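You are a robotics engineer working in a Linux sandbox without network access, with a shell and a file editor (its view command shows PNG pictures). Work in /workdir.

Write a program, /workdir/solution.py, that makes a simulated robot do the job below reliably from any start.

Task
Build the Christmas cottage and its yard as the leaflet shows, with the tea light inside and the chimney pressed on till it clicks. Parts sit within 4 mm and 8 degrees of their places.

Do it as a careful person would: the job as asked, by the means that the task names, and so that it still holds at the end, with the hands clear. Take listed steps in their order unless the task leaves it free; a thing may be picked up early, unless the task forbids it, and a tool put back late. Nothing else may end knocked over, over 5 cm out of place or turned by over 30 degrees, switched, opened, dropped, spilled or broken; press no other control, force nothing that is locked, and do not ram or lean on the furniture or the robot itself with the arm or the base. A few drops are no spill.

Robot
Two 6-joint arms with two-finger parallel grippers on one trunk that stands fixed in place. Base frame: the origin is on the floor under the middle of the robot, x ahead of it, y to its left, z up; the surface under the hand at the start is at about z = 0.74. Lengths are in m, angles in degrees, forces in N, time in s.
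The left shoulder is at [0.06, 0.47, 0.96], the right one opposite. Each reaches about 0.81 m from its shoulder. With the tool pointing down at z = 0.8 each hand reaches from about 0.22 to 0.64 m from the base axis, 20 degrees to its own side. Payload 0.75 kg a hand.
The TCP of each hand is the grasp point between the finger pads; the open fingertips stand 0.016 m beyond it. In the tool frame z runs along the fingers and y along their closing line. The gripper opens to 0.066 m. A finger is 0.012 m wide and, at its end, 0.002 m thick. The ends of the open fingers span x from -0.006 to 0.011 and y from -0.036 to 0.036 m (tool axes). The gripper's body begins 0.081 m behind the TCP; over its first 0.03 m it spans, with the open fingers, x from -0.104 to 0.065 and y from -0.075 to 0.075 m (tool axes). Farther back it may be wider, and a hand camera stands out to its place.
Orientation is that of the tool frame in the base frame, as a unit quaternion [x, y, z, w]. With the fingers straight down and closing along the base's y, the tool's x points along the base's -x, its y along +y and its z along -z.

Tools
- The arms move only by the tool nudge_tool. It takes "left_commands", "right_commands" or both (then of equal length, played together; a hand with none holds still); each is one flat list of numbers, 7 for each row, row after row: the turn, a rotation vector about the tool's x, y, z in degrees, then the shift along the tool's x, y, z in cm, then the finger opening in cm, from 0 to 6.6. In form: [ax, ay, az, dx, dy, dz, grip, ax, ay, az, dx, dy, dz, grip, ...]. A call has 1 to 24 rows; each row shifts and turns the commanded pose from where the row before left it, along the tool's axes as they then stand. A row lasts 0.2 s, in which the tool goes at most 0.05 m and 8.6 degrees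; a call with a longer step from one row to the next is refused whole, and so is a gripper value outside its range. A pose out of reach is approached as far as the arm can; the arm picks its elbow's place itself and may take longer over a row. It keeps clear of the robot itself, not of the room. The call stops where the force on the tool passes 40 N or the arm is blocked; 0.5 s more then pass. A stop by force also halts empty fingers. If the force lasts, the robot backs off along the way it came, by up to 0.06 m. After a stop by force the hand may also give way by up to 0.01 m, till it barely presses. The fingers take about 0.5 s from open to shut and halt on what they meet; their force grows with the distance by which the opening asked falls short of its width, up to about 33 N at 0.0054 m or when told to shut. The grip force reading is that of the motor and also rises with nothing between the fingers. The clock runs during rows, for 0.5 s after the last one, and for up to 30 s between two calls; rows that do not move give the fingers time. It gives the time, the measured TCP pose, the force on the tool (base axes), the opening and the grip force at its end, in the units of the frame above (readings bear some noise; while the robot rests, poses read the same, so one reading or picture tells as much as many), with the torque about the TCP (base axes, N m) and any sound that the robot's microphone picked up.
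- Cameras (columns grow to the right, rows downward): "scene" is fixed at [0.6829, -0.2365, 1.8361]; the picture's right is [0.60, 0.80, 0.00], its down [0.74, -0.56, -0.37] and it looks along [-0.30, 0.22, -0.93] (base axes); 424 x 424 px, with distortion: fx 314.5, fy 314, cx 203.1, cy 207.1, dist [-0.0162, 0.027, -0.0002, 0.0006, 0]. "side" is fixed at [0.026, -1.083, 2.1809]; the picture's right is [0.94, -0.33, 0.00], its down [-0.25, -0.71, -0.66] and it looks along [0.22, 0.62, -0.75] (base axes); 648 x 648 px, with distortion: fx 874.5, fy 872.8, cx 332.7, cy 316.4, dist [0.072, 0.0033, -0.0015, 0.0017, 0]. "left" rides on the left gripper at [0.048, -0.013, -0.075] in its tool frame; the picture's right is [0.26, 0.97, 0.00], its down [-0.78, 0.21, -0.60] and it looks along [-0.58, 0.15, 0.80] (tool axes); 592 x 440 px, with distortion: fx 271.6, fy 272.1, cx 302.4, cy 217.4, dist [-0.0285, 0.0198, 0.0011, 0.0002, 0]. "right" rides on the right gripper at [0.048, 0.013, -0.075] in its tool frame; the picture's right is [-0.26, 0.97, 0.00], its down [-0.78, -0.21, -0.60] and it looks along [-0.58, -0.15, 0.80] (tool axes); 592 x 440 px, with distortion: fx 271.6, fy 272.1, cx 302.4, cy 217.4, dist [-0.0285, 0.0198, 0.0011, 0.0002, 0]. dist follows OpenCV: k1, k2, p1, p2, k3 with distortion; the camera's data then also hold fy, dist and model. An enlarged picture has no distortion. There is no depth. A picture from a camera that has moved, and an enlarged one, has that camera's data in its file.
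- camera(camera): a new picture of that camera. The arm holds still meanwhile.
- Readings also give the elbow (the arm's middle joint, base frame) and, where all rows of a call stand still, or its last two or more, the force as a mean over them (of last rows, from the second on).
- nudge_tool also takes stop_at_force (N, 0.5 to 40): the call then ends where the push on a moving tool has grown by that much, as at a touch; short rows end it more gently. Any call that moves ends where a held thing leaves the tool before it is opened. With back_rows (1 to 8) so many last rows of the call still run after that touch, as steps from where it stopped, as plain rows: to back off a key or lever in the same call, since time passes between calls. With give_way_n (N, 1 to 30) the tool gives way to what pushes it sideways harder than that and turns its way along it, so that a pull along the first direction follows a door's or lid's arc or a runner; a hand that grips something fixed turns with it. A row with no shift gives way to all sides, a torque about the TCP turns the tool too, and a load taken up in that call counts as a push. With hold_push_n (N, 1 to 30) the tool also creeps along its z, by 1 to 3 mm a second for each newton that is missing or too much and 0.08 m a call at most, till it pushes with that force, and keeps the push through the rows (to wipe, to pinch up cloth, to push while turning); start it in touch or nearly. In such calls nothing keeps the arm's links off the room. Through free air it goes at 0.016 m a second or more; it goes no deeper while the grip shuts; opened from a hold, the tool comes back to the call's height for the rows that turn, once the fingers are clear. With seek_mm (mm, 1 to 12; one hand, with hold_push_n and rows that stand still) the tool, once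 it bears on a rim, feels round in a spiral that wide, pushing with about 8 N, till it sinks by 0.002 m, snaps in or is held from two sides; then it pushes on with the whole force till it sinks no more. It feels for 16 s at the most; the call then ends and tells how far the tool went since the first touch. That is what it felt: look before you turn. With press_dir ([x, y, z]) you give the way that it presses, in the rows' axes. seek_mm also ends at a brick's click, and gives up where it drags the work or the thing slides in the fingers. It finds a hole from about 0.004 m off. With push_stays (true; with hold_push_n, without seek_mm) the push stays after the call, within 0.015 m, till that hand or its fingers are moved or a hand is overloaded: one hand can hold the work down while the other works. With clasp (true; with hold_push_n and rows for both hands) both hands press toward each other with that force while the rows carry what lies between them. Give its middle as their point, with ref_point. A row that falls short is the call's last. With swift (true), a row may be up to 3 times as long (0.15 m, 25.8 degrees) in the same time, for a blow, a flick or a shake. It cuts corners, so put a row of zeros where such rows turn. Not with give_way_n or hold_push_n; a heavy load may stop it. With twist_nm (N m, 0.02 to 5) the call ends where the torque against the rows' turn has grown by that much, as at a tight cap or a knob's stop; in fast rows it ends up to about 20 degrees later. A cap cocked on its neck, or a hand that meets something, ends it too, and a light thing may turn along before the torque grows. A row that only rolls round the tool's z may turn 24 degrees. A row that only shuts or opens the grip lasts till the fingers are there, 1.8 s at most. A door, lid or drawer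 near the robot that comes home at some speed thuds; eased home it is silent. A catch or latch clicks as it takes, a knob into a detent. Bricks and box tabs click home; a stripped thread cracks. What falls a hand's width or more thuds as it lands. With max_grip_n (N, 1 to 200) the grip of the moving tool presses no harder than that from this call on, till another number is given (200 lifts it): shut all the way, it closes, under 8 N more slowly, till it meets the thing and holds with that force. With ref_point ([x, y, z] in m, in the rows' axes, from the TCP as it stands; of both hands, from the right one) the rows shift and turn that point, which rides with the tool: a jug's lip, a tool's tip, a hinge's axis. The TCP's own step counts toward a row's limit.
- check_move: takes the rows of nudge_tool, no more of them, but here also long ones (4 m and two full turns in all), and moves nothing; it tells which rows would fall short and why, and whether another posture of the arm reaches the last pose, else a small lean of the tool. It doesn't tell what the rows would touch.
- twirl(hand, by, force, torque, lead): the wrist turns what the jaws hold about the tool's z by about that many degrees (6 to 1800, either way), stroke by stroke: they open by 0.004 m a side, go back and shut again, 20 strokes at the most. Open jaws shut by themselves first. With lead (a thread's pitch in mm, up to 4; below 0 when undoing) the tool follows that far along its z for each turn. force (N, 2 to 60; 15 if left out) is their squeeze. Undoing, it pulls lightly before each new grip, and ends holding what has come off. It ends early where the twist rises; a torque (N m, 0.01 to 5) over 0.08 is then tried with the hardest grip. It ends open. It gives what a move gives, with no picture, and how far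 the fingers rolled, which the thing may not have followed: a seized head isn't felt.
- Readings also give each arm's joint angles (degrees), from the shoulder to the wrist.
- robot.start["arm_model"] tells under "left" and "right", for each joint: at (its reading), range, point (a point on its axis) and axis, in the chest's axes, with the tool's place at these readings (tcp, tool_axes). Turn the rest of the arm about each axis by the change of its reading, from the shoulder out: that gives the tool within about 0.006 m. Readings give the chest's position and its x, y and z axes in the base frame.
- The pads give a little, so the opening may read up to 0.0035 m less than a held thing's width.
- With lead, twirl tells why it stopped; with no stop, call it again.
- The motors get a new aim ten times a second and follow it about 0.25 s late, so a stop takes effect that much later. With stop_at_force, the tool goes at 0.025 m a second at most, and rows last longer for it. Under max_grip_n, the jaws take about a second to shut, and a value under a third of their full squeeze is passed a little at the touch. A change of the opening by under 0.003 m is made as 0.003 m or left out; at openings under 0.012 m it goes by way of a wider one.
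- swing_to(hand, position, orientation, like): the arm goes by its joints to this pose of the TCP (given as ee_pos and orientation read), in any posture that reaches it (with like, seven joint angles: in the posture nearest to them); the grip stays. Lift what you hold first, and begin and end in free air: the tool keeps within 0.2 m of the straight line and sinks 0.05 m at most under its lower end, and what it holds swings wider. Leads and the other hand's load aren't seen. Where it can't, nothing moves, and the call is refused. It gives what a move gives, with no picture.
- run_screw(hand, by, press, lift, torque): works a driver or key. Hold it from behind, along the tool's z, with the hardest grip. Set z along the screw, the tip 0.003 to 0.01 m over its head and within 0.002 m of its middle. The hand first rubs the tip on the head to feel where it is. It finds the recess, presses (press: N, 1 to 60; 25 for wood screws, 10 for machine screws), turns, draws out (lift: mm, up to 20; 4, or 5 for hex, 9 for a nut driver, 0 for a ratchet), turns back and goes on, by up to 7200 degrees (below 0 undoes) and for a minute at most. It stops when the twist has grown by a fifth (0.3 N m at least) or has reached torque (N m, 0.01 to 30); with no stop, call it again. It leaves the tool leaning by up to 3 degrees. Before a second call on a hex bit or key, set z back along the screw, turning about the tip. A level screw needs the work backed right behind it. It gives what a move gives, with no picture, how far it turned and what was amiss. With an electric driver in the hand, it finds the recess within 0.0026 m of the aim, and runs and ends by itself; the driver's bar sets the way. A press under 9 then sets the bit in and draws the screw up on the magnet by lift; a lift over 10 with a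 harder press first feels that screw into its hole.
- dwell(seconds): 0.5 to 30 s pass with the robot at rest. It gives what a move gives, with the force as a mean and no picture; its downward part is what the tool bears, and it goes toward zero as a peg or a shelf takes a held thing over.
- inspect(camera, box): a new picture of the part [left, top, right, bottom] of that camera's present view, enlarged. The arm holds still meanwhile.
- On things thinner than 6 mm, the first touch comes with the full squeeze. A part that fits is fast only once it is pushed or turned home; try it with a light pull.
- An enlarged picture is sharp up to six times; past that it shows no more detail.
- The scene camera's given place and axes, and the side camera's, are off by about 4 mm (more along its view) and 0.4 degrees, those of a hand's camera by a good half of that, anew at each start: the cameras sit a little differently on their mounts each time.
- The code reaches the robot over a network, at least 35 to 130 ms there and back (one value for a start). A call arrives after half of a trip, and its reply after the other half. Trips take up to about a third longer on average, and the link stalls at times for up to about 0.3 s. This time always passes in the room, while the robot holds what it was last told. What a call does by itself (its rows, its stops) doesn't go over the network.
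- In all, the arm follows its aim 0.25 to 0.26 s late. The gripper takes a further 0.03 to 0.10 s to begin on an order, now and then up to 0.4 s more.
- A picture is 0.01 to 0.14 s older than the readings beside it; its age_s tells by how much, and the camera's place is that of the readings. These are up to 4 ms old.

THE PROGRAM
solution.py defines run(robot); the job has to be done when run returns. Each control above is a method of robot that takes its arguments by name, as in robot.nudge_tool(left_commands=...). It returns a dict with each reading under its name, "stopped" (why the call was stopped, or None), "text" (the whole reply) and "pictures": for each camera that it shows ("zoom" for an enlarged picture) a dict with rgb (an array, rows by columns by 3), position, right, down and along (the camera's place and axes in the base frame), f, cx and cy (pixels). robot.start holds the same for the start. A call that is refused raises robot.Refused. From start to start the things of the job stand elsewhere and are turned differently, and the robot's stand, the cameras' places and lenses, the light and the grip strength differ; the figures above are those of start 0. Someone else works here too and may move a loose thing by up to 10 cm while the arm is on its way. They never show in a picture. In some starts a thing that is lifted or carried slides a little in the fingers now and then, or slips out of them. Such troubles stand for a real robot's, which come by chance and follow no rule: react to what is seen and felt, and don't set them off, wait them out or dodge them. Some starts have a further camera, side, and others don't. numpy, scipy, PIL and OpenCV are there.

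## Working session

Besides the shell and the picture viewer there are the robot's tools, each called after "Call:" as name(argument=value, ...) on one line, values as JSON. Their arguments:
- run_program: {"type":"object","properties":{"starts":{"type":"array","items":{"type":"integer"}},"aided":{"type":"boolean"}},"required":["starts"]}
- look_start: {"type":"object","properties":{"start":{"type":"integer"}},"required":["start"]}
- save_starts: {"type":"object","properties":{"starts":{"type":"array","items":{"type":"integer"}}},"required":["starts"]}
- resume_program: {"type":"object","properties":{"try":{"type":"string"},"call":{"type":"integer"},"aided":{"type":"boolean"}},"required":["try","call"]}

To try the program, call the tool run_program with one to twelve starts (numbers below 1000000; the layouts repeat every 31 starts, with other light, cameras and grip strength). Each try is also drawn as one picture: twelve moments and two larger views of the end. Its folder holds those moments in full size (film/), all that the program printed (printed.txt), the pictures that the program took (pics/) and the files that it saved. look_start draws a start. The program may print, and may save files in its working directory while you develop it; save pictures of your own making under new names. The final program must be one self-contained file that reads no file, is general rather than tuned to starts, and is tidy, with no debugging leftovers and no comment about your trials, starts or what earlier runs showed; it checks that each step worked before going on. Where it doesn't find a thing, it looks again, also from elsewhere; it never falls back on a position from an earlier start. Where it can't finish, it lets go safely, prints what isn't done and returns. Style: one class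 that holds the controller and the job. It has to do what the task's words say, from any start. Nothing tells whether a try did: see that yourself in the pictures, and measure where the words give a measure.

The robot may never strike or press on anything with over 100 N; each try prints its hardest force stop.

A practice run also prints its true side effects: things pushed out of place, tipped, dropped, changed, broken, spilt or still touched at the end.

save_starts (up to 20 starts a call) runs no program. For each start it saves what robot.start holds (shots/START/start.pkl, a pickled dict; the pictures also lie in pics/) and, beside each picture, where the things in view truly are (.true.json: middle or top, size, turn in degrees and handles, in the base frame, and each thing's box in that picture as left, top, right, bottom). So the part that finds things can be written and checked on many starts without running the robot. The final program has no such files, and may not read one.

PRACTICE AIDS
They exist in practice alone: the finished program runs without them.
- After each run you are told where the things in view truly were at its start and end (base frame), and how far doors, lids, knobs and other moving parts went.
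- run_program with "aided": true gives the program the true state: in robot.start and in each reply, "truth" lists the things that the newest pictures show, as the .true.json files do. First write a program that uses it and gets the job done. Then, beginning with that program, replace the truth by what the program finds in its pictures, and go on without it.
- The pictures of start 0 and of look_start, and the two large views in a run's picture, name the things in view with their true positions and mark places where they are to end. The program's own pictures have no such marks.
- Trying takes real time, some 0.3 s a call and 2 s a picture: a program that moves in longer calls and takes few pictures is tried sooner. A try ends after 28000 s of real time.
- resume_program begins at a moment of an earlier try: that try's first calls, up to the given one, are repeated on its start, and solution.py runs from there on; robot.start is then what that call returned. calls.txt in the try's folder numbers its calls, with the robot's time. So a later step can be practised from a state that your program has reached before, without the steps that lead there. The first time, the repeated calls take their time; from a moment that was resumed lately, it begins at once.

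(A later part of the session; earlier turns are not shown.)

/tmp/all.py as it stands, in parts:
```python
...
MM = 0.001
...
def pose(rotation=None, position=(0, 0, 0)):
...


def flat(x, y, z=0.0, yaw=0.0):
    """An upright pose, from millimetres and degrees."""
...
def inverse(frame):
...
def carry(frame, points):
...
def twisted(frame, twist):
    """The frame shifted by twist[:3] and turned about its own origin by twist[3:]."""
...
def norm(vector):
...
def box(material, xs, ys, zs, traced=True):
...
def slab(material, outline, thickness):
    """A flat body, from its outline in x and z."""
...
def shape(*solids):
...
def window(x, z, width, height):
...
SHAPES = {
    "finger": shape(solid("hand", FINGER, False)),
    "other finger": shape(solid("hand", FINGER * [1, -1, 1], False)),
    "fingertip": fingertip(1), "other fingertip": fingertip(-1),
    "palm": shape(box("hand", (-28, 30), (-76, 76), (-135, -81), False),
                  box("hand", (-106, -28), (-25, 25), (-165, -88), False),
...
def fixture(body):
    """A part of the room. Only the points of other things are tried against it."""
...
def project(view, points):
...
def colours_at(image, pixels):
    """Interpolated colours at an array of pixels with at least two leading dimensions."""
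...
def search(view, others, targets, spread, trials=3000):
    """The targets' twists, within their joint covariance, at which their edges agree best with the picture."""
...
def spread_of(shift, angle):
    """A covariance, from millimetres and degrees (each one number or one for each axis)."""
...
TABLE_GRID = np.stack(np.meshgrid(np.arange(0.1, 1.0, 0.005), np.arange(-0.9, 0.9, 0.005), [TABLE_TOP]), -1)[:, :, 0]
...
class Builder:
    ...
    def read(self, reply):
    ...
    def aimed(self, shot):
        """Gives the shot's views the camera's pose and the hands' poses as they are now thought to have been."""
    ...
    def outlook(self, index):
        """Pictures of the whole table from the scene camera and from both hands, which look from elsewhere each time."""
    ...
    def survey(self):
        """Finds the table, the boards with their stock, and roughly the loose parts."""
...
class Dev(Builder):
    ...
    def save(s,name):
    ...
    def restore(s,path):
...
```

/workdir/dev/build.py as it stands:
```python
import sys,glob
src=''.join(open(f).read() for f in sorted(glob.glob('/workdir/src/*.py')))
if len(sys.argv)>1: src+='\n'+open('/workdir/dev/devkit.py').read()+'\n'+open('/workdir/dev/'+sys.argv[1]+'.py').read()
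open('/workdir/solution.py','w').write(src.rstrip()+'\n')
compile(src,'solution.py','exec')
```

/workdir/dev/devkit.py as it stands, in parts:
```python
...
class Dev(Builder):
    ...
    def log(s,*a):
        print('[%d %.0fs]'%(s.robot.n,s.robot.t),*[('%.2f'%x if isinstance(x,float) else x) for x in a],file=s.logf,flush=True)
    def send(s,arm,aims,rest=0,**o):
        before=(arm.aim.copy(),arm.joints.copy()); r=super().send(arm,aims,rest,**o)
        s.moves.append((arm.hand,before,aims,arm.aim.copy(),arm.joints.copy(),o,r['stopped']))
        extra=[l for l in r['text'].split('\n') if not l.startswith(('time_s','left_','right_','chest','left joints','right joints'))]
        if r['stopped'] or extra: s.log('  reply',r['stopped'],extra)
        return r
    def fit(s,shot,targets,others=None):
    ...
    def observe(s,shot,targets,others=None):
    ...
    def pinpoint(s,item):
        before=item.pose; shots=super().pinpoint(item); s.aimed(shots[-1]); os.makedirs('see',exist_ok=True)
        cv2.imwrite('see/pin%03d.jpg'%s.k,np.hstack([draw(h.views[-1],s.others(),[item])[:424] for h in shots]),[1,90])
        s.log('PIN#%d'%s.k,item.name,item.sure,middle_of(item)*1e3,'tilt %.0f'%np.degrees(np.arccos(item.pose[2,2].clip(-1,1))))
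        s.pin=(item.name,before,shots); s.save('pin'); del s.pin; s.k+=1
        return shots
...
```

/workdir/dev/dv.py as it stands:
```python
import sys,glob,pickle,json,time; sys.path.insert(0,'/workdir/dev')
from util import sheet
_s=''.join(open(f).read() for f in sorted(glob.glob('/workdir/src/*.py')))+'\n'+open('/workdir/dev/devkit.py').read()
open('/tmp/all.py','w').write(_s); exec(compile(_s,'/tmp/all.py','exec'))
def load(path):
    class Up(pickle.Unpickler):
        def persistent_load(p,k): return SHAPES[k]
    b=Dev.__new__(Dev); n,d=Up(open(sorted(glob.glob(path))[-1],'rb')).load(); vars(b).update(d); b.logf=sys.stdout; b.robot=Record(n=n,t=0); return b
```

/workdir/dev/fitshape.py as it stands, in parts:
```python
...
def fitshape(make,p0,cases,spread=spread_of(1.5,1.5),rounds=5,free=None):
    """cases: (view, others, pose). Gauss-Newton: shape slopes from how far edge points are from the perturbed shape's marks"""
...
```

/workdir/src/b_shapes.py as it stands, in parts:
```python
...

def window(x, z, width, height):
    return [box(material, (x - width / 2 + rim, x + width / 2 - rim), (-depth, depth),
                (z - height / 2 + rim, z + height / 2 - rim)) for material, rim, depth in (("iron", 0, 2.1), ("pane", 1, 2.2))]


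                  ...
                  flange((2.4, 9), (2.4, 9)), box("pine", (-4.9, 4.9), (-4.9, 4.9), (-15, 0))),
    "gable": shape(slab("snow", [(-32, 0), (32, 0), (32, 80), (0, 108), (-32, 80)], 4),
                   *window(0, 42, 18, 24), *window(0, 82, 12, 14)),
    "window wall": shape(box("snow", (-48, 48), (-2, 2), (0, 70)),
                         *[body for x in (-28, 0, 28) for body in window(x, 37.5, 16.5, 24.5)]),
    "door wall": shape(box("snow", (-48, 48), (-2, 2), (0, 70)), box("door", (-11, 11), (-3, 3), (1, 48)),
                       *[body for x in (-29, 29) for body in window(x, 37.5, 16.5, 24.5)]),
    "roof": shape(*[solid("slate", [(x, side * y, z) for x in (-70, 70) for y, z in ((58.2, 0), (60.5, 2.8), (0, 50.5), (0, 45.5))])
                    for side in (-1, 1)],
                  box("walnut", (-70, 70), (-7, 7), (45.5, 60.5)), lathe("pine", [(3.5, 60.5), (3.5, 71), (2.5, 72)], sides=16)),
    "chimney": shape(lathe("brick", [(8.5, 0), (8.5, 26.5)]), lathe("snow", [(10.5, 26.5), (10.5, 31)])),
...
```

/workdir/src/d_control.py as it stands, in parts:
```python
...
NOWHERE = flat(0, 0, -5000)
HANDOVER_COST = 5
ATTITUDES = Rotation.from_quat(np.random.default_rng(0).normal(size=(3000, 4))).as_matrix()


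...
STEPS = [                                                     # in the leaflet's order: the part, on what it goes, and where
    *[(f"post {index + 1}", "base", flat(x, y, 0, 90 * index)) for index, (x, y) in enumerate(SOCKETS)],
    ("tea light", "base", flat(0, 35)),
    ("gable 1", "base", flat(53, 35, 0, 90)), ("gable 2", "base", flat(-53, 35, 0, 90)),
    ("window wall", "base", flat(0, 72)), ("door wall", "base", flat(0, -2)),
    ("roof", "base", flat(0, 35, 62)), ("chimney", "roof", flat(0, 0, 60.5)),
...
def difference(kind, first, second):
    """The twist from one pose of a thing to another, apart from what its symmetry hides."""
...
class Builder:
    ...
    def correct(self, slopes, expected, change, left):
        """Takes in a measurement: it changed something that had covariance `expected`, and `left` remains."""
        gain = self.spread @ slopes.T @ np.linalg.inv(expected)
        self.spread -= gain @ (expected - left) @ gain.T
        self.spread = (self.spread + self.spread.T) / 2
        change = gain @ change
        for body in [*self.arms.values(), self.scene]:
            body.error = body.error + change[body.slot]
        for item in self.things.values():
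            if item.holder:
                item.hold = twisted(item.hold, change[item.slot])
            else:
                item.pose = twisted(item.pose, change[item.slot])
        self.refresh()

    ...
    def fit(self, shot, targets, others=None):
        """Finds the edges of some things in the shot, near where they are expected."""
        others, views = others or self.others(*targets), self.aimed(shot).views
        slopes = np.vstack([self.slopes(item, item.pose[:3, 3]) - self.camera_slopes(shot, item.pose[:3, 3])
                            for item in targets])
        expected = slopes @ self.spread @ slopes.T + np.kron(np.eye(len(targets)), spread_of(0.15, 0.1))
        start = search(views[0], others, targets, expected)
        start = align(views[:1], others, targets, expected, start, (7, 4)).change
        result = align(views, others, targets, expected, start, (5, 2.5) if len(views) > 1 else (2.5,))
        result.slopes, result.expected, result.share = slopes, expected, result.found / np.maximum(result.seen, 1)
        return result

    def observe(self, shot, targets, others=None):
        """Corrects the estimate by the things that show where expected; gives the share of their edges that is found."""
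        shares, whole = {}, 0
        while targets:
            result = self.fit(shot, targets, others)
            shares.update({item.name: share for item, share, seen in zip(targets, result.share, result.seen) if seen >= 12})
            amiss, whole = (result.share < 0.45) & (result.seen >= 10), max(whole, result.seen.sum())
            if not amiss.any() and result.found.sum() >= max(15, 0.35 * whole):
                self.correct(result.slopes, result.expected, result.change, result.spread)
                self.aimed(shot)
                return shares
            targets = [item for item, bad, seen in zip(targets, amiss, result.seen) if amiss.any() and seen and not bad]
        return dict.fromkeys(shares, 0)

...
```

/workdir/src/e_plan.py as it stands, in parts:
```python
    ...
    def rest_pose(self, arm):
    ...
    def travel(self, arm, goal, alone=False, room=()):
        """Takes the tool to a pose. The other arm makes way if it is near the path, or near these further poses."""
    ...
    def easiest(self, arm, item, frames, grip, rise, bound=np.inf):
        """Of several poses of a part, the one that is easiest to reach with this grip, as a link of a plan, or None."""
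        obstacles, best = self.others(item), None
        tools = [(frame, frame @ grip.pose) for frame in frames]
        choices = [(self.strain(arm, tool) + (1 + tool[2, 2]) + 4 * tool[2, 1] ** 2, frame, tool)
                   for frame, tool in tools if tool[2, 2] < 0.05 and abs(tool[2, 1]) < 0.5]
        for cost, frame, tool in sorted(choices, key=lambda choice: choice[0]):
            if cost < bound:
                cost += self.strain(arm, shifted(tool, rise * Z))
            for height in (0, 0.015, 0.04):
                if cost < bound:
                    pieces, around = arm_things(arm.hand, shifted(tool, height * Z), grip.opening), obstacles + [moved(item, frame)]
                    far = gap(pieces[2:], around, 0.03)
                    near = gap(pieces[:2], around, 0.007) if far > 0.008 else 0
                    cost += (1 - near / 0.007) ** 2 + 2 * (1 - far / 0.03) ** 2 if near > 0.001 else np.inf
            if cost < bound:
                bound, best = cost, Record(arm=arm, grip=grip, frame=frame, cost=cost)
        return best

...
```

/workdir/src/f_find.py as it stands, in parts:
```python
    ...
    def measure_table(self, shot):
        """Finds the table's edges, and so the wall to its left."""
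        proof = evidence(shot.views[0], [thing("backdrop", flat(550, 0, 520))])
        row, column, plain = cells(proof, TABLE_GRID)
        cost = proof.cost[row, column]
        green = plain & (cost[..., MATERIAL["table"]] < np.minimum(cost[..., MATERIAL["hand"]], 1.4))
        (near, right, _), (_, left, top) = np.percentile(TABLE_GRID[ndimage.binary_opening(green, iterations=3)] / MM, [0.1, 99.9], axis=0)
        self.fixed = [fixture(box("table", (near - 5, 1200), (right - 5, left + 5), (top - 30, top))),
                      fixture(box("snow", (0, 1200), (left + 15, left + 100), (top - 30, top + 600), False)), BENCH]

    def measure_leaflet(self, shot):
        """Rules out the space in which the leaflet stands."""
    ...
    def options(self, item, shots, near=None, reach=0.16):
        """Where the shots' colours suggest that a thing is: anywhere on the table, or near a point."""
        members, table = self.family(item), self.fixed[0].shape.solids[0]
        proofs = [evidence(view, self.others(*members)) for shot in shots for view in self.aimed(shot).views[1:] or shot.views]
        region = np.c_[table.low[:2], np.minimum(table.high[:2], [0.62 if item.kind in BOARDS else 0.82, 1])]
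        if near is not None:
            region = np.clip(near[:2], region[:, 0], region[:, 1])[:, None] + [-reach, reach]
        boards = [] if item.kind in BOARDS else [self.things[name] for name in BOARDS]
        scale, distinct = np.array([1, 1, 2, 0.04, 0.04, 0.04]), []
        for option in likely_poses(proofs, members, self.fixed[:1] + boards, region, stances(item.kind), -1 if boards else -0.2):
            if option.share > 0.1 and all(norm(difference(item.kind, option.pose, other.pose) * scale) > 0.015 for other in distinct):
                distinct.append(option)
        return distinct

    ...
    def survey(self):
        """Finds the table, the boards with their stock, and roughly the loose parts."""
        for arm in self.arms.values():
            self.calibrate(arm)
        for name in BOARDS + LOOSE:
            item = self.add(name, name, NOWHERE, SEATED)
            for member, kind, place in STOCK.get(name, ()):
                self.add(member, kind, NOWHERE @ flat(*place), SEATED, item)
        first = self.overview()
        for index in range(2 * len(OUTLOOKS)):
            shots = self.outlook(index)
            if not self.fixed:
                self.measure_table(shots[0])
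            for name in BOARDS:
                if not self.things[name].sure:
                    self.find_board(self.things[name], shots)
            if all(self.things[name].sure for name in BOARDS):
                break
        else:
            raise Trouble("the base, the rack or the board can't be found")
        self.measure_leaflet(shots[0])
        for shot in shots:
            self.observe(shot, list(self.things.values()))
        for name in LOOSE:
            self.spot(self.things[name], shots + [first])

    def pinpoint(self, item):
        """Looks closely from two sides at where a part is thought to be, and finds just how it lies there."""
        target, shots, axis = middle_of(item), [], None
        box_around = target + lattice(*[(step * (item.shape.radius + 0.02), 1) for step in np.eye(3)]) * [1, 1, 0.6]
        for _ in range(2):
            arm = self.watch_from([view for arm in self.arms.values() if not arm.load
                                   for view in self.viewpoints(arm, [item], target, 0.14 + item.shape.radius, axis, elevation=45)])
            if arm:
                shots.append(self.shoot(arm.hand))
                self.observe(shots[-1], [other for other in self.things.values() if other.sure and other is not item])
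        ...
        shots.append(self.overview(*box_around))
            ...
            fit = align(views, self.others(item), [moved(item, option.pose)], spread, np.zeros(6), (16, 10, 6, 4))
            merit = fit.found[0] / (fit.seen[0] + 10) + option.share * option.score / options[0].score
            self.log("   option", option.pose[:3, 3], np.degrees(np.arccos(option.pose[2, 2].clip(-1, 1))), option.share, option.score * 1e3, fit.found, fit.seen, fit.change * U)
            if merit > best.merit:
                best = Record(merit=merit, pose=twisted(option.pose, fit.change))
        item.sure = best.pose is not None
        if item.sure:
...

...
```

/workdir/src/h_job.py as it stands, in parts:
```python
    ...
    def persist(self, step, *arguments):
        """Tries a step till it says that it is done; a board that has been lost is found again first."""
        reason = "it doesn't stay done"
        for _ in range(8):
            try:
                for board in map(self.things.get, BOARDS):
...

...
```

View /workdir/v/t.png

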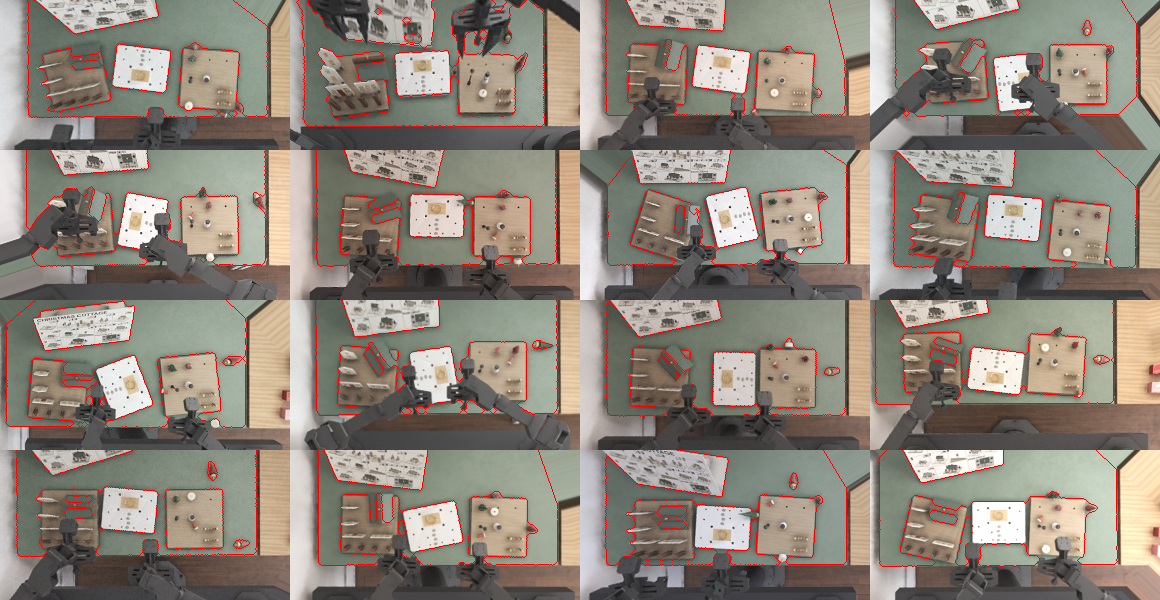

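```bash
cd /workdir && export OMP_NUM_THREADS=1 OPENBLAS_NUM_THREADS=1 && cat runs/015_start*/log.txt | grep "option\|PIN" | python -c "
import sys,re
o=[]
for l in sys.stdin:
    if 'PIN' in l: print(l.split()[3:5],o); o=[]
    else:
        m=re.search(r'\] [\d.]+ ([\d.]+) ([\d.]+) \[(\d+)\.\] \[(\d+)\]',l); o.append('%s/%s/%.2f'%(m[1],m[2],int(m[3])/(int(m[4])+10)))
"
python - <<'E'
p='src/f_find.py'; s=open(p).read()
s=s.replace('''        (near, right, _), (_, left, top) = np.percentile(TABLE_GRID[ndimage.binary_opening(green, iterations=3)] / MM, [0.1, 99.9], axis=0)
        self.fixed = [fixture(box("table", (near - 5, 1200), (right - 5, left + 5), (top - 30, top))),
''','''        green = ndimage.binary_opening(green, iterations=3)
        (right, top), (left, _) = np.percentile(TABLE_GRID[green][:, 1:] / MM, [0.5, 99.5], axis=0)
        near = np.percentile(TABLE_GRID[0, green.argmax(1)[green.any(1)], 0], 20) / MM
        self.fixed = [fixture(box("table", (near, 1200), (right, left), (top - 30, top))),
''')
s=s.replace("(left + 15, left + 100)","(left + 18, left + 100)")
s=s.replace('''        self.measure_leaflet(shots[0])
        for shot in shots:
            self.observe(shot, list(self.things.values()))
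''','''        for shot in shots:
            self.observe(shot, list(self.things.values()))
        self.measure_table(self.aimed(shots[0]))
        self.measure_leaflet(shots[0])
''')
s=s.replace('''            if option.share > 0.1 and all(norm(''','''            borne = np.all(carry(option.pose, item.shape.middle)[:2] > table.low[:2])
            if borne and option.share > 0.1 and all(norm(''')
s=s.replace('''            merit = fit.found[0] / (fit.seen[0] + 10) + option.share * option.score / options[0].score
            self.log("   option", option.pose[:3, 3], np.degrees(np.arccos(option.pose[2, 2].clip(-1, 1))), option.share, option.score * 1e3, fit.found, fit.seen, fit.change * U)
            if merit > best.merit:
''','''            share = fit.found[0] / (fit.seen[0] + 10)
            merit = share + option.share * option.score / options[0].score
            self.note("%.2f/%.2f/%.2f" % (option.share, option.score * 1e3, share))
            if merit > best.merit and share > 0.3:
''')
open(p,'w').write(s)
p='dev/devkit.py'; s=open(p).read()
s=s.replace("    def send(s,","    def note(s,t): s.notes=getattr(s,'notes',[])+[t]\n    def send(s,")
s=s.replace("np.arccos(item.pose[2,2].clip(-1,1))))\n        s.pin","np.arccos(item.pose[2,2].clip(-1,1))),*getattr(s,'notes',[])); s.notes=[]\n        s.pin")
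open(p,'w').write(s)
E
python - <<'E'
import cv2,numpy as np,glob
d='/workdir/runs/020_start0/'
import re
L=open(d+'log.txt').read().split('\n')
for i,l in enumerate(L):
    if 'RESULT gable' in l or 'TROUBLE the tea' in l: print('\n'.join(x[:200] for x in L[i-3:i+1]))
E
```

```text
['roof', 'True'] ['0.73/28.44/0.72', '0.38/14.57/0.43', '0.38/13.26/0.18', '0.38/13.01/0.17', '0.34/11.24/0.13']
['green', 'tree'] ['0.63/2.26/0.78', '0.48/1.82/0.79', '0.43/1.54/0.49', '0.42/1.51/0.39', '0.36/0.99/0.35']
['pink', 'tree'] ['0.75/2.26/0.72', '0.43/1.47/0.33', '0.41/1.33/0.29', '0.46/1.27/0.62', '0.29/0.82/0.43']
['red', 'tree'] ['0.63/1.59/0.81', '0.42/0.96/0.42', '0.49/0.85/0.62', '0.31/0.67/0.80', '0.30/0.55/0.33']
['tea', 'light'] ['0.78/2.59/0.78', '0.57/1.99/0.74', '0.55/1.84/0.33', '0.64/1.83/0.32', '0.66/1.82/0.69']
['chimney', 'True'] ['0.80/1.19/0.59', '0.68/0.99/0.41', '0.63/0.87/0.32', '0.44/0.63/0.21', '0.42/0.53/0.24']
['roof', 'True'] ['0.60/23.22/0.55', '0.24/8.42/0.15', '0.15/5.34/0.13']
['green', 'tree'] ['0.49/2.13/0.76', '0.45/1.89/0.54', '0.40/1.23/0.75', '0.33/1.19/0.74', '0.30/0.95/0.72']
['pink', 'tree'] ['0.68/1.23/0.66', '0.52/0.89/0.50', '0.42/0.83/0.48', '0.59/0.80/0.43', '0.41/0.69/0.47']
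['red', 'tree'] ['0.73/1.89/0.51', '0.74/1.85/0.40', '0.76/1.70/0.36', '0.76/1.32/0.44', '0.73/0.98/0.35']
['tea', 'light'] ['0.61/1.45/0.40', '0.65/1.45/0.32', '0.62/1.41/0.33', '0.61/1.38/0.35', '0.63/1.38/0.29']
['chimney', 'True'] ['0.62/1.18/0.52', '0.43/0.82/0.51', '0.37/0.68/0.32', '0.31/0.58/0.19', '0.23/0.44/0.31']
[281 386s]   see#89 l sur 0.7 base:200/226(0.1) ~tea :7/14(0.2) 
[281 386s]   see#90 l sur 0.7 base:200/226(0.1) ~tea :7/13(0.5) 
[282 386s]   see#91 r sur 1.9 base:147/185(1.1) tea :44/61(0.7) 
[282 386s] TROUBLE the tea light sits badly in the fingers
[347 487s]   see#107 r sur 2.5 base:256/271(0.5) rack:71/95(0.4) ~gabl1:113/206(2.1) 
[347 487s]   see#108 r sur 1.9 base:256/271(0.1) rack:70/93(0.1) gabl1:129/206(1.1) 
[349 487s]   see#109 l sur 1.9 base:431/508(0.4) rack:91/91(0.8) !gable 1:0.32
[349 487s] RESULT gable 1 [ 2.04 -0.63  3.17  1.78 -1.53 -1.88]
[387 541s]   see#118 r sur 2.2 base:284/302(0.4) rack:118/151(0.3) ~gabl1:89/179(2.3) 
[387 541s]   see#119 r sur 1.7 base:284/302(0.1) rack:119/152(0.1) gabl1:113/183(1.5) 
[389 541s]   see#120 l sur 2.4 base:370/474(0.4) gabl1:113/147(1.4) 
[389 541s] RESULT gable 1 [-1.1  -0.45  2.06  0.22  1.56 -0.03]
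[427 603s]   see#128 r sur 2.5 base:248/278(0.4) ~gabl2:88/163(2.6) !rack:0.36
[427 603s]   see#129 r sur 1.2 base:247/277(0.1) gabl2:91/165(0.8) !rack:0.36
[429 603s]   see#130 l sur 2.1 base:383/482(0.3) boar:27/27(0.3) gabl2:73/120(0.8) 
[429 603s] RESULT gable 2 [ 0.57 -1.11  2.41  0.11 -0.82  1.36]
```

```bash
cd /workdir && cat dev/shp.py dev/fitshape.py; ls runs/020_start0/see/*.pkl | tr '\n' ' ' | sed 's#runs/020_start0/see/##g' | cut -c1-400; python - <<'E'
import cv2,numpy as np
d='/workdir/runs/020_start0/see/'
ims=[cv2.imread(d+'%03d.jpg'%k)[:,592:] for k in (102,108,109,119,120,130)]
ims=[i if i.shape[1] else np.zeros((440,592,3),np.uint8) for i in ims]
cv2.imwrite('/workdir/v/t.png',np.vstack([np.hstack(ims[:3]),np.hstack(ims[3:])]))
E
```

```text
from dv import *
def pins(name,runs):
    for r in runs:
        for f in sorted(glob.glob(f'/workdir/runs/{r}/cp_pin_*.pkl')):
            b=load(f)
            if b.pin[0]==name: yield b
def crop(v,b,it,size=440):
    p=project(v,skin_of(it)); c=(p.min(0)+p.max(0))/2; h=np.ptp(p,axis=0).max()/2+10; k=size/(2*h)
    M=np.array([[k,0,size/2-k*c[0]],[0,k,size/2-k*c[1]]]); im=cv2.warpAffine(v.rgb[...,::-1].astype(np.uint8),M,(size,size),flags=cv2.INTER_CUBIC)
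    e=outline(v,b.others(it if not hasattr(it,'orig') else it.orig)+[it],[it],3); off,sure=find_edges(v,e,2.5)
    for q,o,s in zip(project(v,e.points)@M[:,:2].T+M[:,2],off,sure): cv2.circle(im,tuple(np.int32(np.round(q))),1,(0,255,0) if s>.1 and abs(o)<1.6 else (255,0,255),-1)
    return im
if __name__=='__main__':
    rows=[]
    for name in sys.argv[1].split(','):
        row=[]
        for b in pins(name,sys.argv[2:]):
            it=b.things[name]; it.shape=SHAPES[name]
            for s in b.pin[2][:2]:
                v=s.views[-1]; f=align([v],b.others(it),[it],spread_of(2,2),np.zeros(6),(10,6,4,3)); m=moved(it,twisted(it.pose,f.change)); m.orig=it
                print(name,f.found,f.seen,f.change*U); row.append(crop(v,b,m,420))
        rows.append(np.hstack(row[:4]))
    cv2.imwrite('/workdir/v/a.png',np.vstack(rows))
from shp import *
def residual(v,others,it):
    e=outline(v,others+[it],[it],2); off,sure=find_edges(v,e,4); return e,off,sure
def fitshape(make,p0,cases,spread=spread_of(1.5,1.5),rounds=5,free=None):
    """cases: (view, others, pose). Gauss-Newton: shape slopes from how far edge points are from the perturbed shape's marks"""
    from scipy.spatial import cKDTree
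    p=np.array(list(p0.values()),float); names=list(p0); poses=[c[2] for c in cases]; tw=[np.zeros(6) for c in cases]
    for r in range(rounds):
        S=make(**dict(zip(names,p))); P=[make(**dict(zip(names,p+0.2*d))) for d in np.eye(len(p))]
        H=np.eye(len(p))/2**2; g=np.zeros(len(p)); tot=[0,0]
        for k,(v,others,T) in enumerate(cases):
            it=Record(kind='x',name='x',shape=S,pose=T)
            f=align([v],others,[it],spread,tw[k],(12,8,5,4) if r==0 else (4,3)); tw[k]=f.change; it.pose=twisted(T,f.change); tot[0]+=f.found[0]; tot[1]+=f.seen[0]
            e=outline(v,others+[it],[it],2); off,sure=find_edges(v,e,7 if r<2 else 3)
            A=edge_slopes(e,[it],e.across/e.pixel[:,None]); loc=carry(inverse(it.pose),e.points); ac=e.across@it.pose[:3,:3]
            al=S.along[cKDTree(S.points).query(loc)[1]]; B=[]
            for Q in P:
                i=cKDTree(np.c_[Q.points,np.abs(Q.along)*.003]).query(np.c_[loc,np.abs(al)*.003])[1]; d=Q.points[i]-loc; d-=Q.along[i]*(d*Q.along[i]).sum(1)[:,None]
                B.append((d*ac).sum(1)/e.pixel/0.2)
            J=np.c_[np.array(B).T,A,np.sign(e.step.sum(1))]; w=sure/(1+(off/(4 if r<2 else 1.2))**2)/1.5**2
            M=J.T@(J*w[:,None]); bb=J.T@(w*off); n=len(p); M[n:,n:]+=linalg.block_diag(np.linalg.inv(spread),1/.3**2); bb[n:n+6]-=np.linalg.inv(spread)@f.change
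            K=M[:n,n:]@np.linalg.inv(M[n:,n:]); H+=M[:n,:n]-K@M[n:,:n]; g+=bb[:n]-K@bb[n:]
        p=p+np.linalg.solve(H,g); print(tot,dict(zip(names,np.round(p,2).tolist())))
    print('sd',np.sqrt(np.diag(np.linalg.inv(H))))
def cases_of(name,runs):
    return [(s.views[-1],b.others(b.things[name]),b.things[name].pose) for b in pins(name,runs) for s in b.pin[2][:2]]
chim=lambda r,z0,R,top:shape(lathe("brick",[(r,z0),(r,28)]),lathe("snow",[(R,28),(R,top)]))
roof=lambda L,yi,yo,zo,zt,zi,w,h,r,hp:shape(*[solid("slate",[(x,side*y,z) for x in(-L,L) for y,z in((yi,0),(yo,zo),(0,zt),(0,zi))]) for side in(-1,1)],box("walnut",(-L,L),(-w,w),(zi+.5,h)),lathe("pine",[(r,h),(r,hp-1),(r-1,hp)],sides=16))
if __name__=='__main__':
    R=sys.argv[1:]
    fitshape(chim,dict(r=8.6,z0=1.8,R=10.5,top=33),cases_of('chimney',R))
    fitshape(roof,dict(L=70,yi=58.5,yo=60.5,zo=2.5,zt=50.5,zi=46,w=7,h=61,r=3.5,hp=73),cases_of('roof',R),spread_of(1.5,.5),7)
069.pkl 070.pkl 073.pkl 074.pkl 075.pkl 078.pkl 079.pkl 082.pkl 083.pkl 087.pkl 094.pkl 095.pkl 098.pkl 099.pkl 100.pkl 103.pkl 104.pkl 107.pkl 108.pkl 109.pkl 110.pkl 111.pkl 114.pkl 115.pkl 118.pkl 119.pkl 120.pkl 121.pkl 124.pkl 125.pkl 128.pkl 129.pkl 130.pkl 131.pkl 134.pkl 135.pkl 138.pkl 139.pkl 140.pkl 143.pkl 144.pkl 147.pkl 148.pkl 152.pkl 156.pkl 157.pkl 160.pkl 161.pkl 171.pkl 172.pkl 
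```

View /workdir/v/t.png

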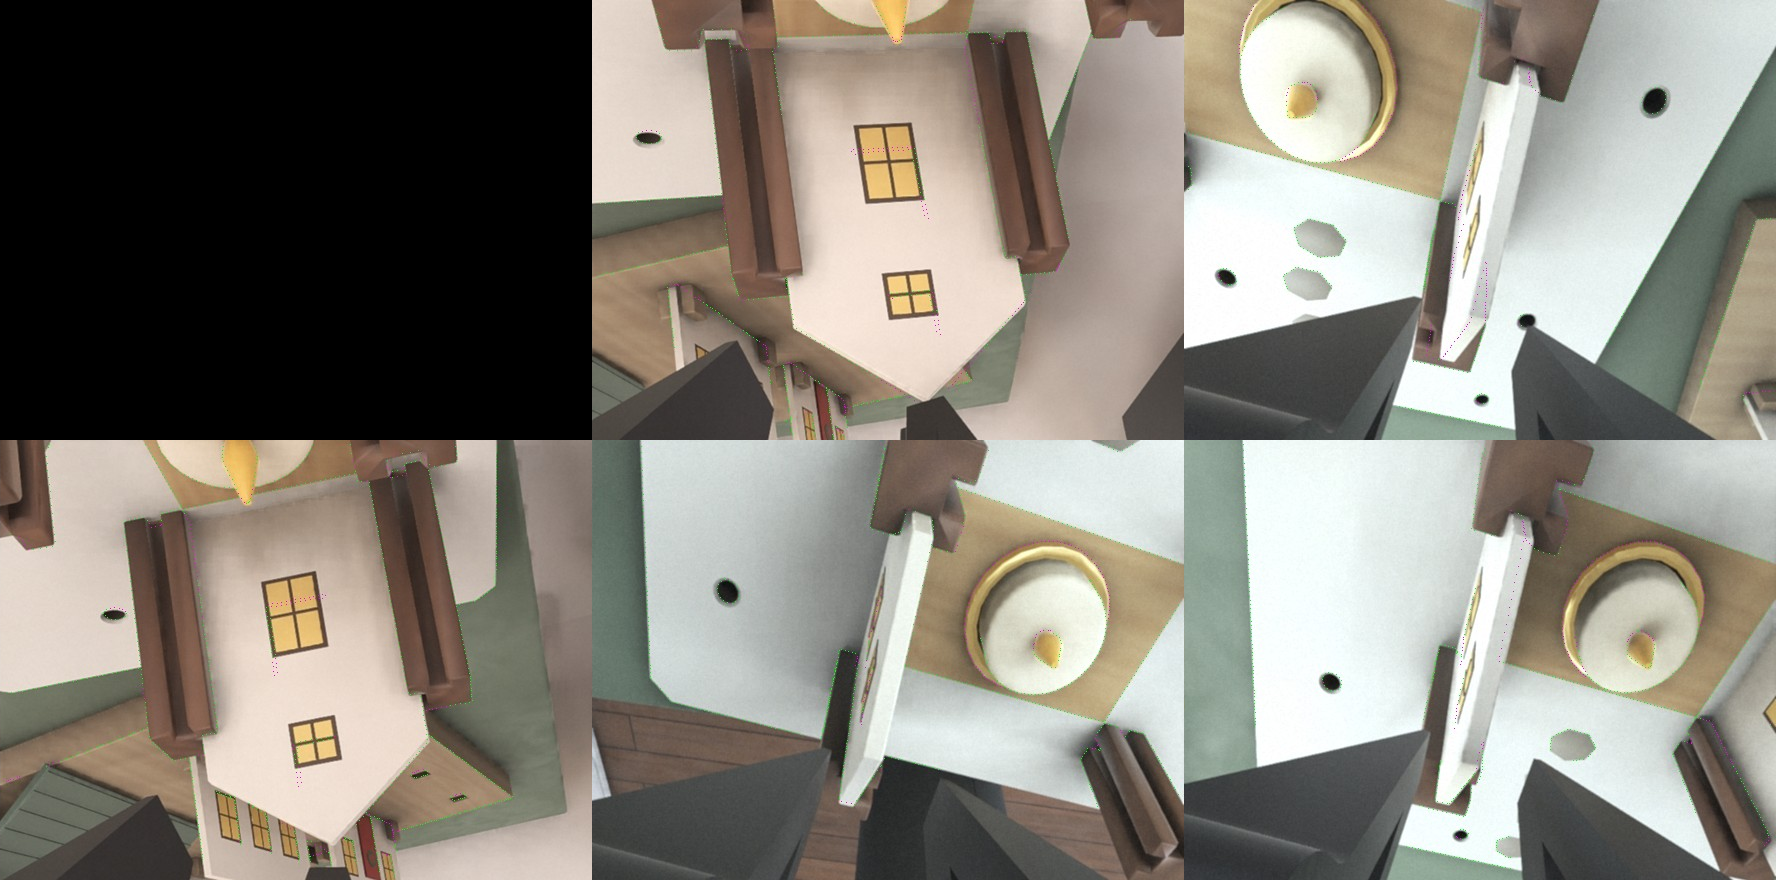

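```bash
cd /workdir && export OMP_NUM_THREADS=1 OPENBLAS_NUM_THREADS=1 && cat > dev/fs2.py <<'E'
from fitshape import *
class Up(pickle.Unpickler):
    def persistent_load(p,k): return SHAPES[k]
def see(run,k):
    d=Up(open(glob.glob('/workdir/runs/%03d_*/see/%03d.pkl'%(run,k))[0] if isinstance(run,int) else '/workdir/runs/%s/see/%03d.pkl'%(run,k),'rb')).load(); d.view.rgb=cv2.imdecode(d.view.rgb,1).astype(np.float32); return d
def case(d,name,frame=None):
    return (d.view,[t for n,t in d.things.items() if n!=name]+d.fixed,d.things[name].pose if frame is None else frame)
def ortho(v,frame,xs,zs,k=5,y=0):
    g=np.stack(np.meshgrid(np.arange(*xs,1/k),[y],np.arange(*zs,1/k)[::-1],indexing='ij'),-1)[:,0].transpose(1,0,2)*MM
    im=colours_at(v.rgb,project(v,carry(frame,g)))[...,::-1].astype(np.uint8).copy()
    for x in range(xs[0]//10*10+10,xs[1],10):
        for z in range(zs[0]//10*10+10,zs[1],10): cv2.drawMarker(im,(int((x-xs[0])*k),int((zs[1]-z)*k)-1),(255,0,0) if x and z%50 else (0,0,255),0,5)
    return im
E
cat > dev/t7.py <<'E'
from fs2 import *
gable=lambda w,e,t,z1,w1,h1,z2,w2,h2: shape(slab("snow", [(-w, 0), (w, 0), (w, e), (0, t), (-w, e)], 4),*window(0, z1, w1, h1), *window(0, z2, w2, h2))
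C=[]
for k,n,sp in ((108,'gable 1',flat(53,35,0,90)),(119,'gable 1',flat(53,35,0,90)),(129,'gable 2',flat(-53,35,0,90))):
    d=see(20,k); C.append(case(d,n,d.things['base'].pose@sp))
fitshape(gable,dict(w=32,e=80,t=108,z1=36,w1=16.5,h1=24.5,z2=78,w2=12,h2=12),C,spread_of((1,1,0.1),(1,1,1)),6)
cv2.imwrite('/workdir/v/t.png',np.hstack([ortho(c[0],c[2],(-45,45),(-5,115),y=2*np.sign(carry(inverse(c[2]),c[0].pose[:3,3])[1])) for c in C]))
wall=lambda w,t,z1,w1,h1,x: shape(box("snow", (-w, w), (-2, 2), (0, t)),*[body for x in (-x, 0, x) for body in window(x, z1, w1, h1)])
fitshape(wall,dict(w=48,t=70,z1=37.5,w1=16.5,h1=24.5,x=28),[case(see(20,k),'window wall') for k in (131,134,135,138,139)],rounds=4)
door=lambda w,t,z1,x,dw,d0,d1,dt: shape(box("snow", (-w, w), (-2, 2), (0, t)),box("door", (-dw, dw), (-dt, dt), (d0, d1)),*[body for x in (-x, x) for body in window(x, z1, 16.5, 24.5)])
fitshape(door,dict(w=48,t=70,z1=37.5,x=29,dw=11,d0=1,d1=48,dt=3),[case(see(20,k),'door wall') for k in (140,143,144,147,148)],rounds=4)
fitshape(roof,dict(L=70,yi=58.2,yo=60.5,zo=2.8,zt=50.5,zi=45.5,w=7,h=60.5,r=3.5,hp=72),[case(see(20,k),'roof') for k in (152,156,157,160,161)],spread_of(1.5,.5),5)
E
python dev/t7.py | grep -B1 "^sd"
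```

```text
[np.float64(427.0), np.int64(428)] {'w': 32.44, 'e': 82.86, 't': 108.19, 'z1': 36.63, 'w1': 16.48, 'h1': 24.18, 'z2': 77.03, 'w2': 13.48, 'h2': 12.48}
sd [0.14 0.35 0.32 0.95 0.17 1.8  0.95 0.16 1.8 ]
--
[np.float64(780.0), np.int64(797)] {'w': 48.06, 't': 70.09, 'z1': 36.98, 'w1': 16.96, 'h1': 24.3, 'x': 27.93}
sd [0.3  0.37 0.29 0.3  0.28 0.2 ]
--
[np.float64(700.0), np.int64(757)] {'w': 48.24, 't': 69.76, 'z1': 36.95, 'x': 29.04, 'dw': 11.14, 'd0': 1.79, 'd1': 47.33, 'dt': 2.49}
sd [0.32 0.37 0.21 0.18 0.12 0.18 0.49 0.15]
--
[np.float64(1032.0), np.int64(1383)] {'L': 69.44, 'yi': 58.67, 'yo': 60.39, 'zo': 4.06, 'zt': 50.88, 'zi': 45.52, 'w': 7.0, 'h': 60.57, 'r': 3.41, 'hp': 72.73}
sd [0.43 0.3  0.24 0.36 0.4  0.27 0.05 0.3  0.07 0.35]
```

View /workdir/v/t.png

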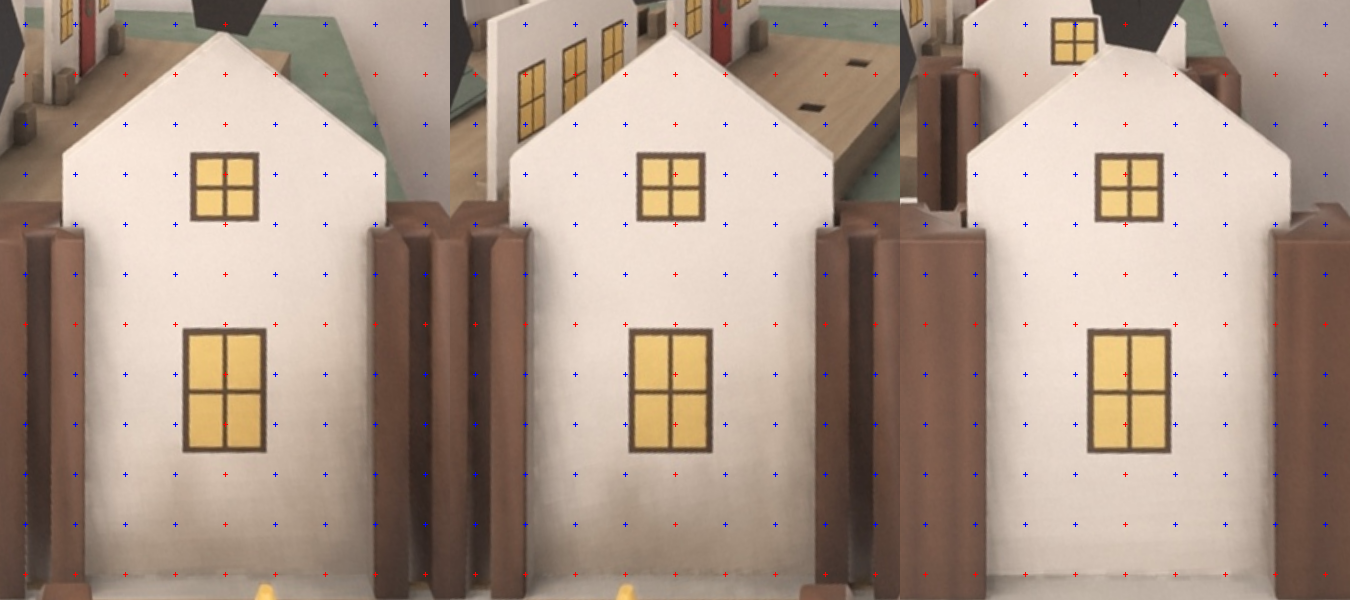

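```bash
cd /workdir && export OMP_NUM_THREADS=1 OPENBLAS_NUM_THREADS=1 && python - <<'E'
p='src/b_shapes.py'; s=open(p).read()
s=s.replace('''[(-32, 0), (32, 0), (32, 80), (0, 108), (-32, 80)], 4),
                   *window(0, 42, 18, 24), *window(0, 82, 12, 14)),''','''[(-32.2, 0), (32.2, 0), (32.2, 83), (0, 108.2), (-32.2, 83)], 4),
                   *window(0, 37), *window(0, 77.7, 13.6, 13.6)),''')
s=s.replace("window(x, 37.5, 16.5, 24.5)","window(x, 37)").replace("def window(x, z, width, height):","def window(x, z, width=16.6, height=24.6):")
s=s.replace('(-11, 11), (-3, 3), (1, 48))','(-11, 11), (-2.5, 2.5), (1.5, 47.5))')
s=s.replace('((58.2, 0), (60.5, 2.8), (0, 50.5), (0, 45.5))','((58.4, 0), (60.6, 3.5), (0, 50.7), (0, 45.5))').replace('(3.5, 71), (2.5, 72)]','(3.5, 71.5), (2.5, 72.5)]')
open(p,'w').write(s)
p='src/d_control.py'; s=open(p).read()
s=s.replace("result.found / np.maximum(result.seen, 1)","(result.found + 4) / (result.seen + 4)")
s=s.replace("(result.share < 0.45) & (result.seen >= 10)","result.share < 0.48")
s=s.replace('''        for item in self.things.values():
            if item.holder:
                item.hold = twisted(item.hold, change[item.slot])
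            else:
                item.pose = twisted(item.pose, change[item.slot])
''','''        for item in self.things.values():
            if item.holder:
                item.hold = twisted(item.hold, difference(item.kind, item.hold, twisted(item.hold, change[item.slot])))
            else:
                item.pose = twisted(item.pose, change[item.slot])
''')
open(p,'w').write(s)
p='src/e_plan.py'; s=open(p).read()
s=s.replace("for height in (0, 0.015, 0.04):\n                if cost < bound:","for height in (0.003 if item.holder else 0, 0.015, 0.04):\n                if cost < bound:")
open(p,'w').write(s)
E
cat > dev/exp12.py <<'E'
def body(b):
    if not hasattr(b,'arms'):
        path,_,code=open('/workdir/dev/resume.txt').read().partition('\n'); b.restore(path.strip()); exec(code,globals(),{'b':b})
    else:
        b.survey(); b.save('survey'); b.persist(b.draw_base); b.save('drag')
    for name,parent,spot in STEPS:
        if not b.things[name].done:
            b.current=name; b.log('=====',name,'%.0fs real'%(time.time()-b.t0)); b.persist(b.build,name,parent,spot); b.save(name)
    for a in b.arms.values(): b.travel(a,b.rest_pose(a))
E
cat > dev/resume.txt <<'E'
/workdir/runs/020_start0/cp_roof_549.pkl
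sh=b.outlook(0); b.observe(sh[0],[t for t in b.things.values() if t.sure]); b.measure_table(sh[0]); b.measure_leaflet(sh[0]); b.log(b.fixed[0].shape.solids[0].low*1e3); b.spot(b.things['chimney'],sh)
E
sed -i 's/for _ in range(8):\n            try/XX/' src/h_job.py; python - <<'E'
p='/workdir/src/h_job.py'; s=open(p).read()
s=s.replace("        for _ in range(8):\n            try","        for _ in range(TRIES):\n            try"); open(p,'w').write(s)
p='/workdir/src/d_control.py'; s=open(p).read()
s=s.replace("HANDOVER_COST = 5\n","HANDOVER_COST = 5\nTRIES = 4\n"); open(p,'w').write(s)
E
python dev/build.py exp12
```

```text
(no output)
```

Call:
resume_program(try="020_start0", call=549, aided=true)

```text
start 0: the program ran to its end; ended at 1162 s after 284 calls; force stops 0; side effects: cottage rear on the floor; picture: runs/021_start0/film.png
truly, at the start (base frame, m): snowy yard base middle [0.517, 0.042, 0.752], turned 83.0 degrees; grooved corner post middle [0.345, 0.439, 0.785], turned -78.0 degrees; grooved corner post middle [0.359, 0.375, 0.785], turned -78.0 degrees; grooved corner post middle [0.372, 0.31, 0.785], turned -78.0 degrees; grooved corner post middle [0.386, 0.246, 0.785], turned -78.0 degrees; door wall middle [0.411, 0.417, 0.793], turned -78.0 degrees; window wall middle [0.438, 0.29, 0.793], turned -78.0 degrees; gable wall middle [0.466, 0.449, 0.812], turned -78.0 degrees; gable wall middle [0.539, 0.465, 0.812], turned -78.0 degrees; battery tea light middle [0.337, -0.191, 0.776], turned 23.0 degrees; cottage roof middle [0.572, 0.305, 0.794], turned 96.0 degrees; picket fence middle [0.353, -0.359, 0.77], turned -94.0 degrees; picket fence middle [0.408, -0.362, 0.77], turned -94.0 degrees; green brush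 tree middle [0.564, -0.208, 0.804], turned -94.0 degrees; pink brush tree middle [0.621, -0.221, 0.78], turned 84.0 degrees; red brush tree middle [0.328, -0.433, 0.788], turned 95.0 degrees
truly, at the end (base frame, m): snowy yard base middle [0.372, 0.042, 0.752], turned 83.0 degrees; grooved corner post middle [0.294, -0.003, 0.787], turned -7.0 degrees; grooved corner post middle [0.306, 0.102, 0.787], turned -97.0 degrees; grooved corner post middle [0.38, 0.094, 0.787], turned 173.0 degrees; grooved corner post middle [0.368, -0.011, 0.787], turned 83.0 degrees; door wall middle [0.374, 0.042, 0.795], turned 83.0 degrees; window wall middle [0.22, 0.389, 0.002], turned 82.0 degrees; gable wall middle [0.344, 0.098, 0.814], turned 174.0 degrees; gable wall middle [0.305, -0.06, 0.762], turned -46.0 degrees; battery tea light middle [0.337, 0.046, 0.778], turned -13.0 degrees; cottage roof middle [0.549, 0.316, 0.794], turned 98.0 degrees; picket fence middle [0.353, -0.359, 0.77], turned -94.0 degrees; picket fence middle [0.408, -0.363, 0.77], turned -94.0 degrees; green brush tree middle [0.564, -0.208, 0.804], turned -94.0 degrees; pink brush tree middle [0.621, -0.221, 0.78], turned 84.0 degrees; red brush tree middle [0.328, -0.433, 0.788], turned 95.0 degrees
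EXC
```

```bash
cd /workdir && dev/lg 21 | cut -c1-170 | head -120
```

```text
[557 796s] [ 270. -580.  710.]
[557 796s] ===== chimney 11s real
[566 810s] PIN#165 chimney False [ 292.84 -102.49  756.96] tilt 13 0.23/0.32/0.06 0.31/0.30/0.12 0.28/0.28/0.10 0.20/0.26/0.16 0.14/0.21/0.04
[582 832s] PIN#171 chimney False [ 292.04 -103.82  756.92] tilt 12 0.23/0.31/0.07 0.28/0.29/0.11 0.20/0.28/0.18 0.20/0.23/0.10 0.18/0.22/0.14
[612 870s] PIN#183 chimney False [ 292.37 -102.74  757.23] tilt 17 0.23/0.31/0.07 0.24/0.28/0.11 0.20/0.27/0.18 0.15/0.22/0.02 0.18/0.19/0.13
[626 886s] TROUBLE the chimney can't be found
[642 909s] PIN#195 chimney False [ 291.97 -105.54  756.74] tilt 11 0.23/0.31/0.03 0.26/0.28/0.12 0.21/0.27/0.16 0.17/0.22/0.15 0.14/0.21/0.03
[658 932s] PIN#201 chimney False [ 280.6  -106.58  757.  ] tilt 45 0.21/0.29/0.03 0.19/0.26/0.11 0.21/0.25/0.08 0.15/0.19/0.15 0.13/0.18/0.17
[681 962s] PIN#210 chimney False [ 291.75 -103.39  757.1 ] tilt 14 0.32/0.33/0.12 0.24/0.32/0.11 0.21/0.29/0.17 0.21/0.25/0.11 0.18/0.24/0.21
[695 978s] TROUBLE the chimney can't be found
[711 1000s] PIN#222 chimney False [ 290.75 -105.18  757.2 ] tilt 15 0.23/0.31/0.08 0.28/0.28/0.08 0.20/0.27/0.18 0.18/0.23/0.16 0.20/0.22/0.17
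[727 1024s] PIN#228 chimney False [ 280.6  -106.58  757.  ] tilt 45 0.23/0.32/0.10 0.19/0.26/0.18 0.23/0.26/0.11 0.20/0.26/0.18 0.18/0.24/0.12
[750 1053s] PIN#237 chimney False [ 291.27 -105.75  756.83] tilt 11 0.24/0.33/0.09 0.22/0.28/0.16 0.25/0.27/0.10 0.26/0.26/0.09 0.21/0.22/0.13
[764 1070s] TROUBLE the chimney can't be found
[780 1092s] PIN#249 chimney False [ 291.09 -105.02  757.18] tilt 15 0.24/0.33/0.04 0.21/0.29/0.19 0.28/0.28/0.11 0.18/0.24/0.17 0.15/0.23/0.05
[796 1115s] PIN#255 chimney False [ 281.15 -106.21  757.  ] tilt 45 0.23/0.32/0.10 0.17/0.24/0.17 0.18/0.22/0.12 0.17/0.21/0.16 0.13/0.20/0.03
[819 1145s] PIN#264 chimney False [ 291.35 -104.99  757.11] tilt 14 0.22/0.30/0.07 0.26/0.27/0.13 0.20/0.26/0.17 0.18/0.23/0.11 0.13/0.19/0.03
[833 1161s] TROUBLE the chimney can't be found
Traceback (most recent call last):
  File "solution.py", line 1836, in run
    try: body(b)
         ~~~~^^^
  File "solution.py", line 1847, in body
    b.current=name; b.log('=====',name,'%.0fs real'%(time.time()-b.t0)); b.persist(b.build,name,parent,spot); b.save(name)
                                                                         ~~~~~~~~~^^^^^^^^^^^^^^^^^^^^^^^^^^
  File "solution.py", line 1712, in persist
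    raise Trouble(reason)
<run_path>.Trouble: the chimney can't be found
```

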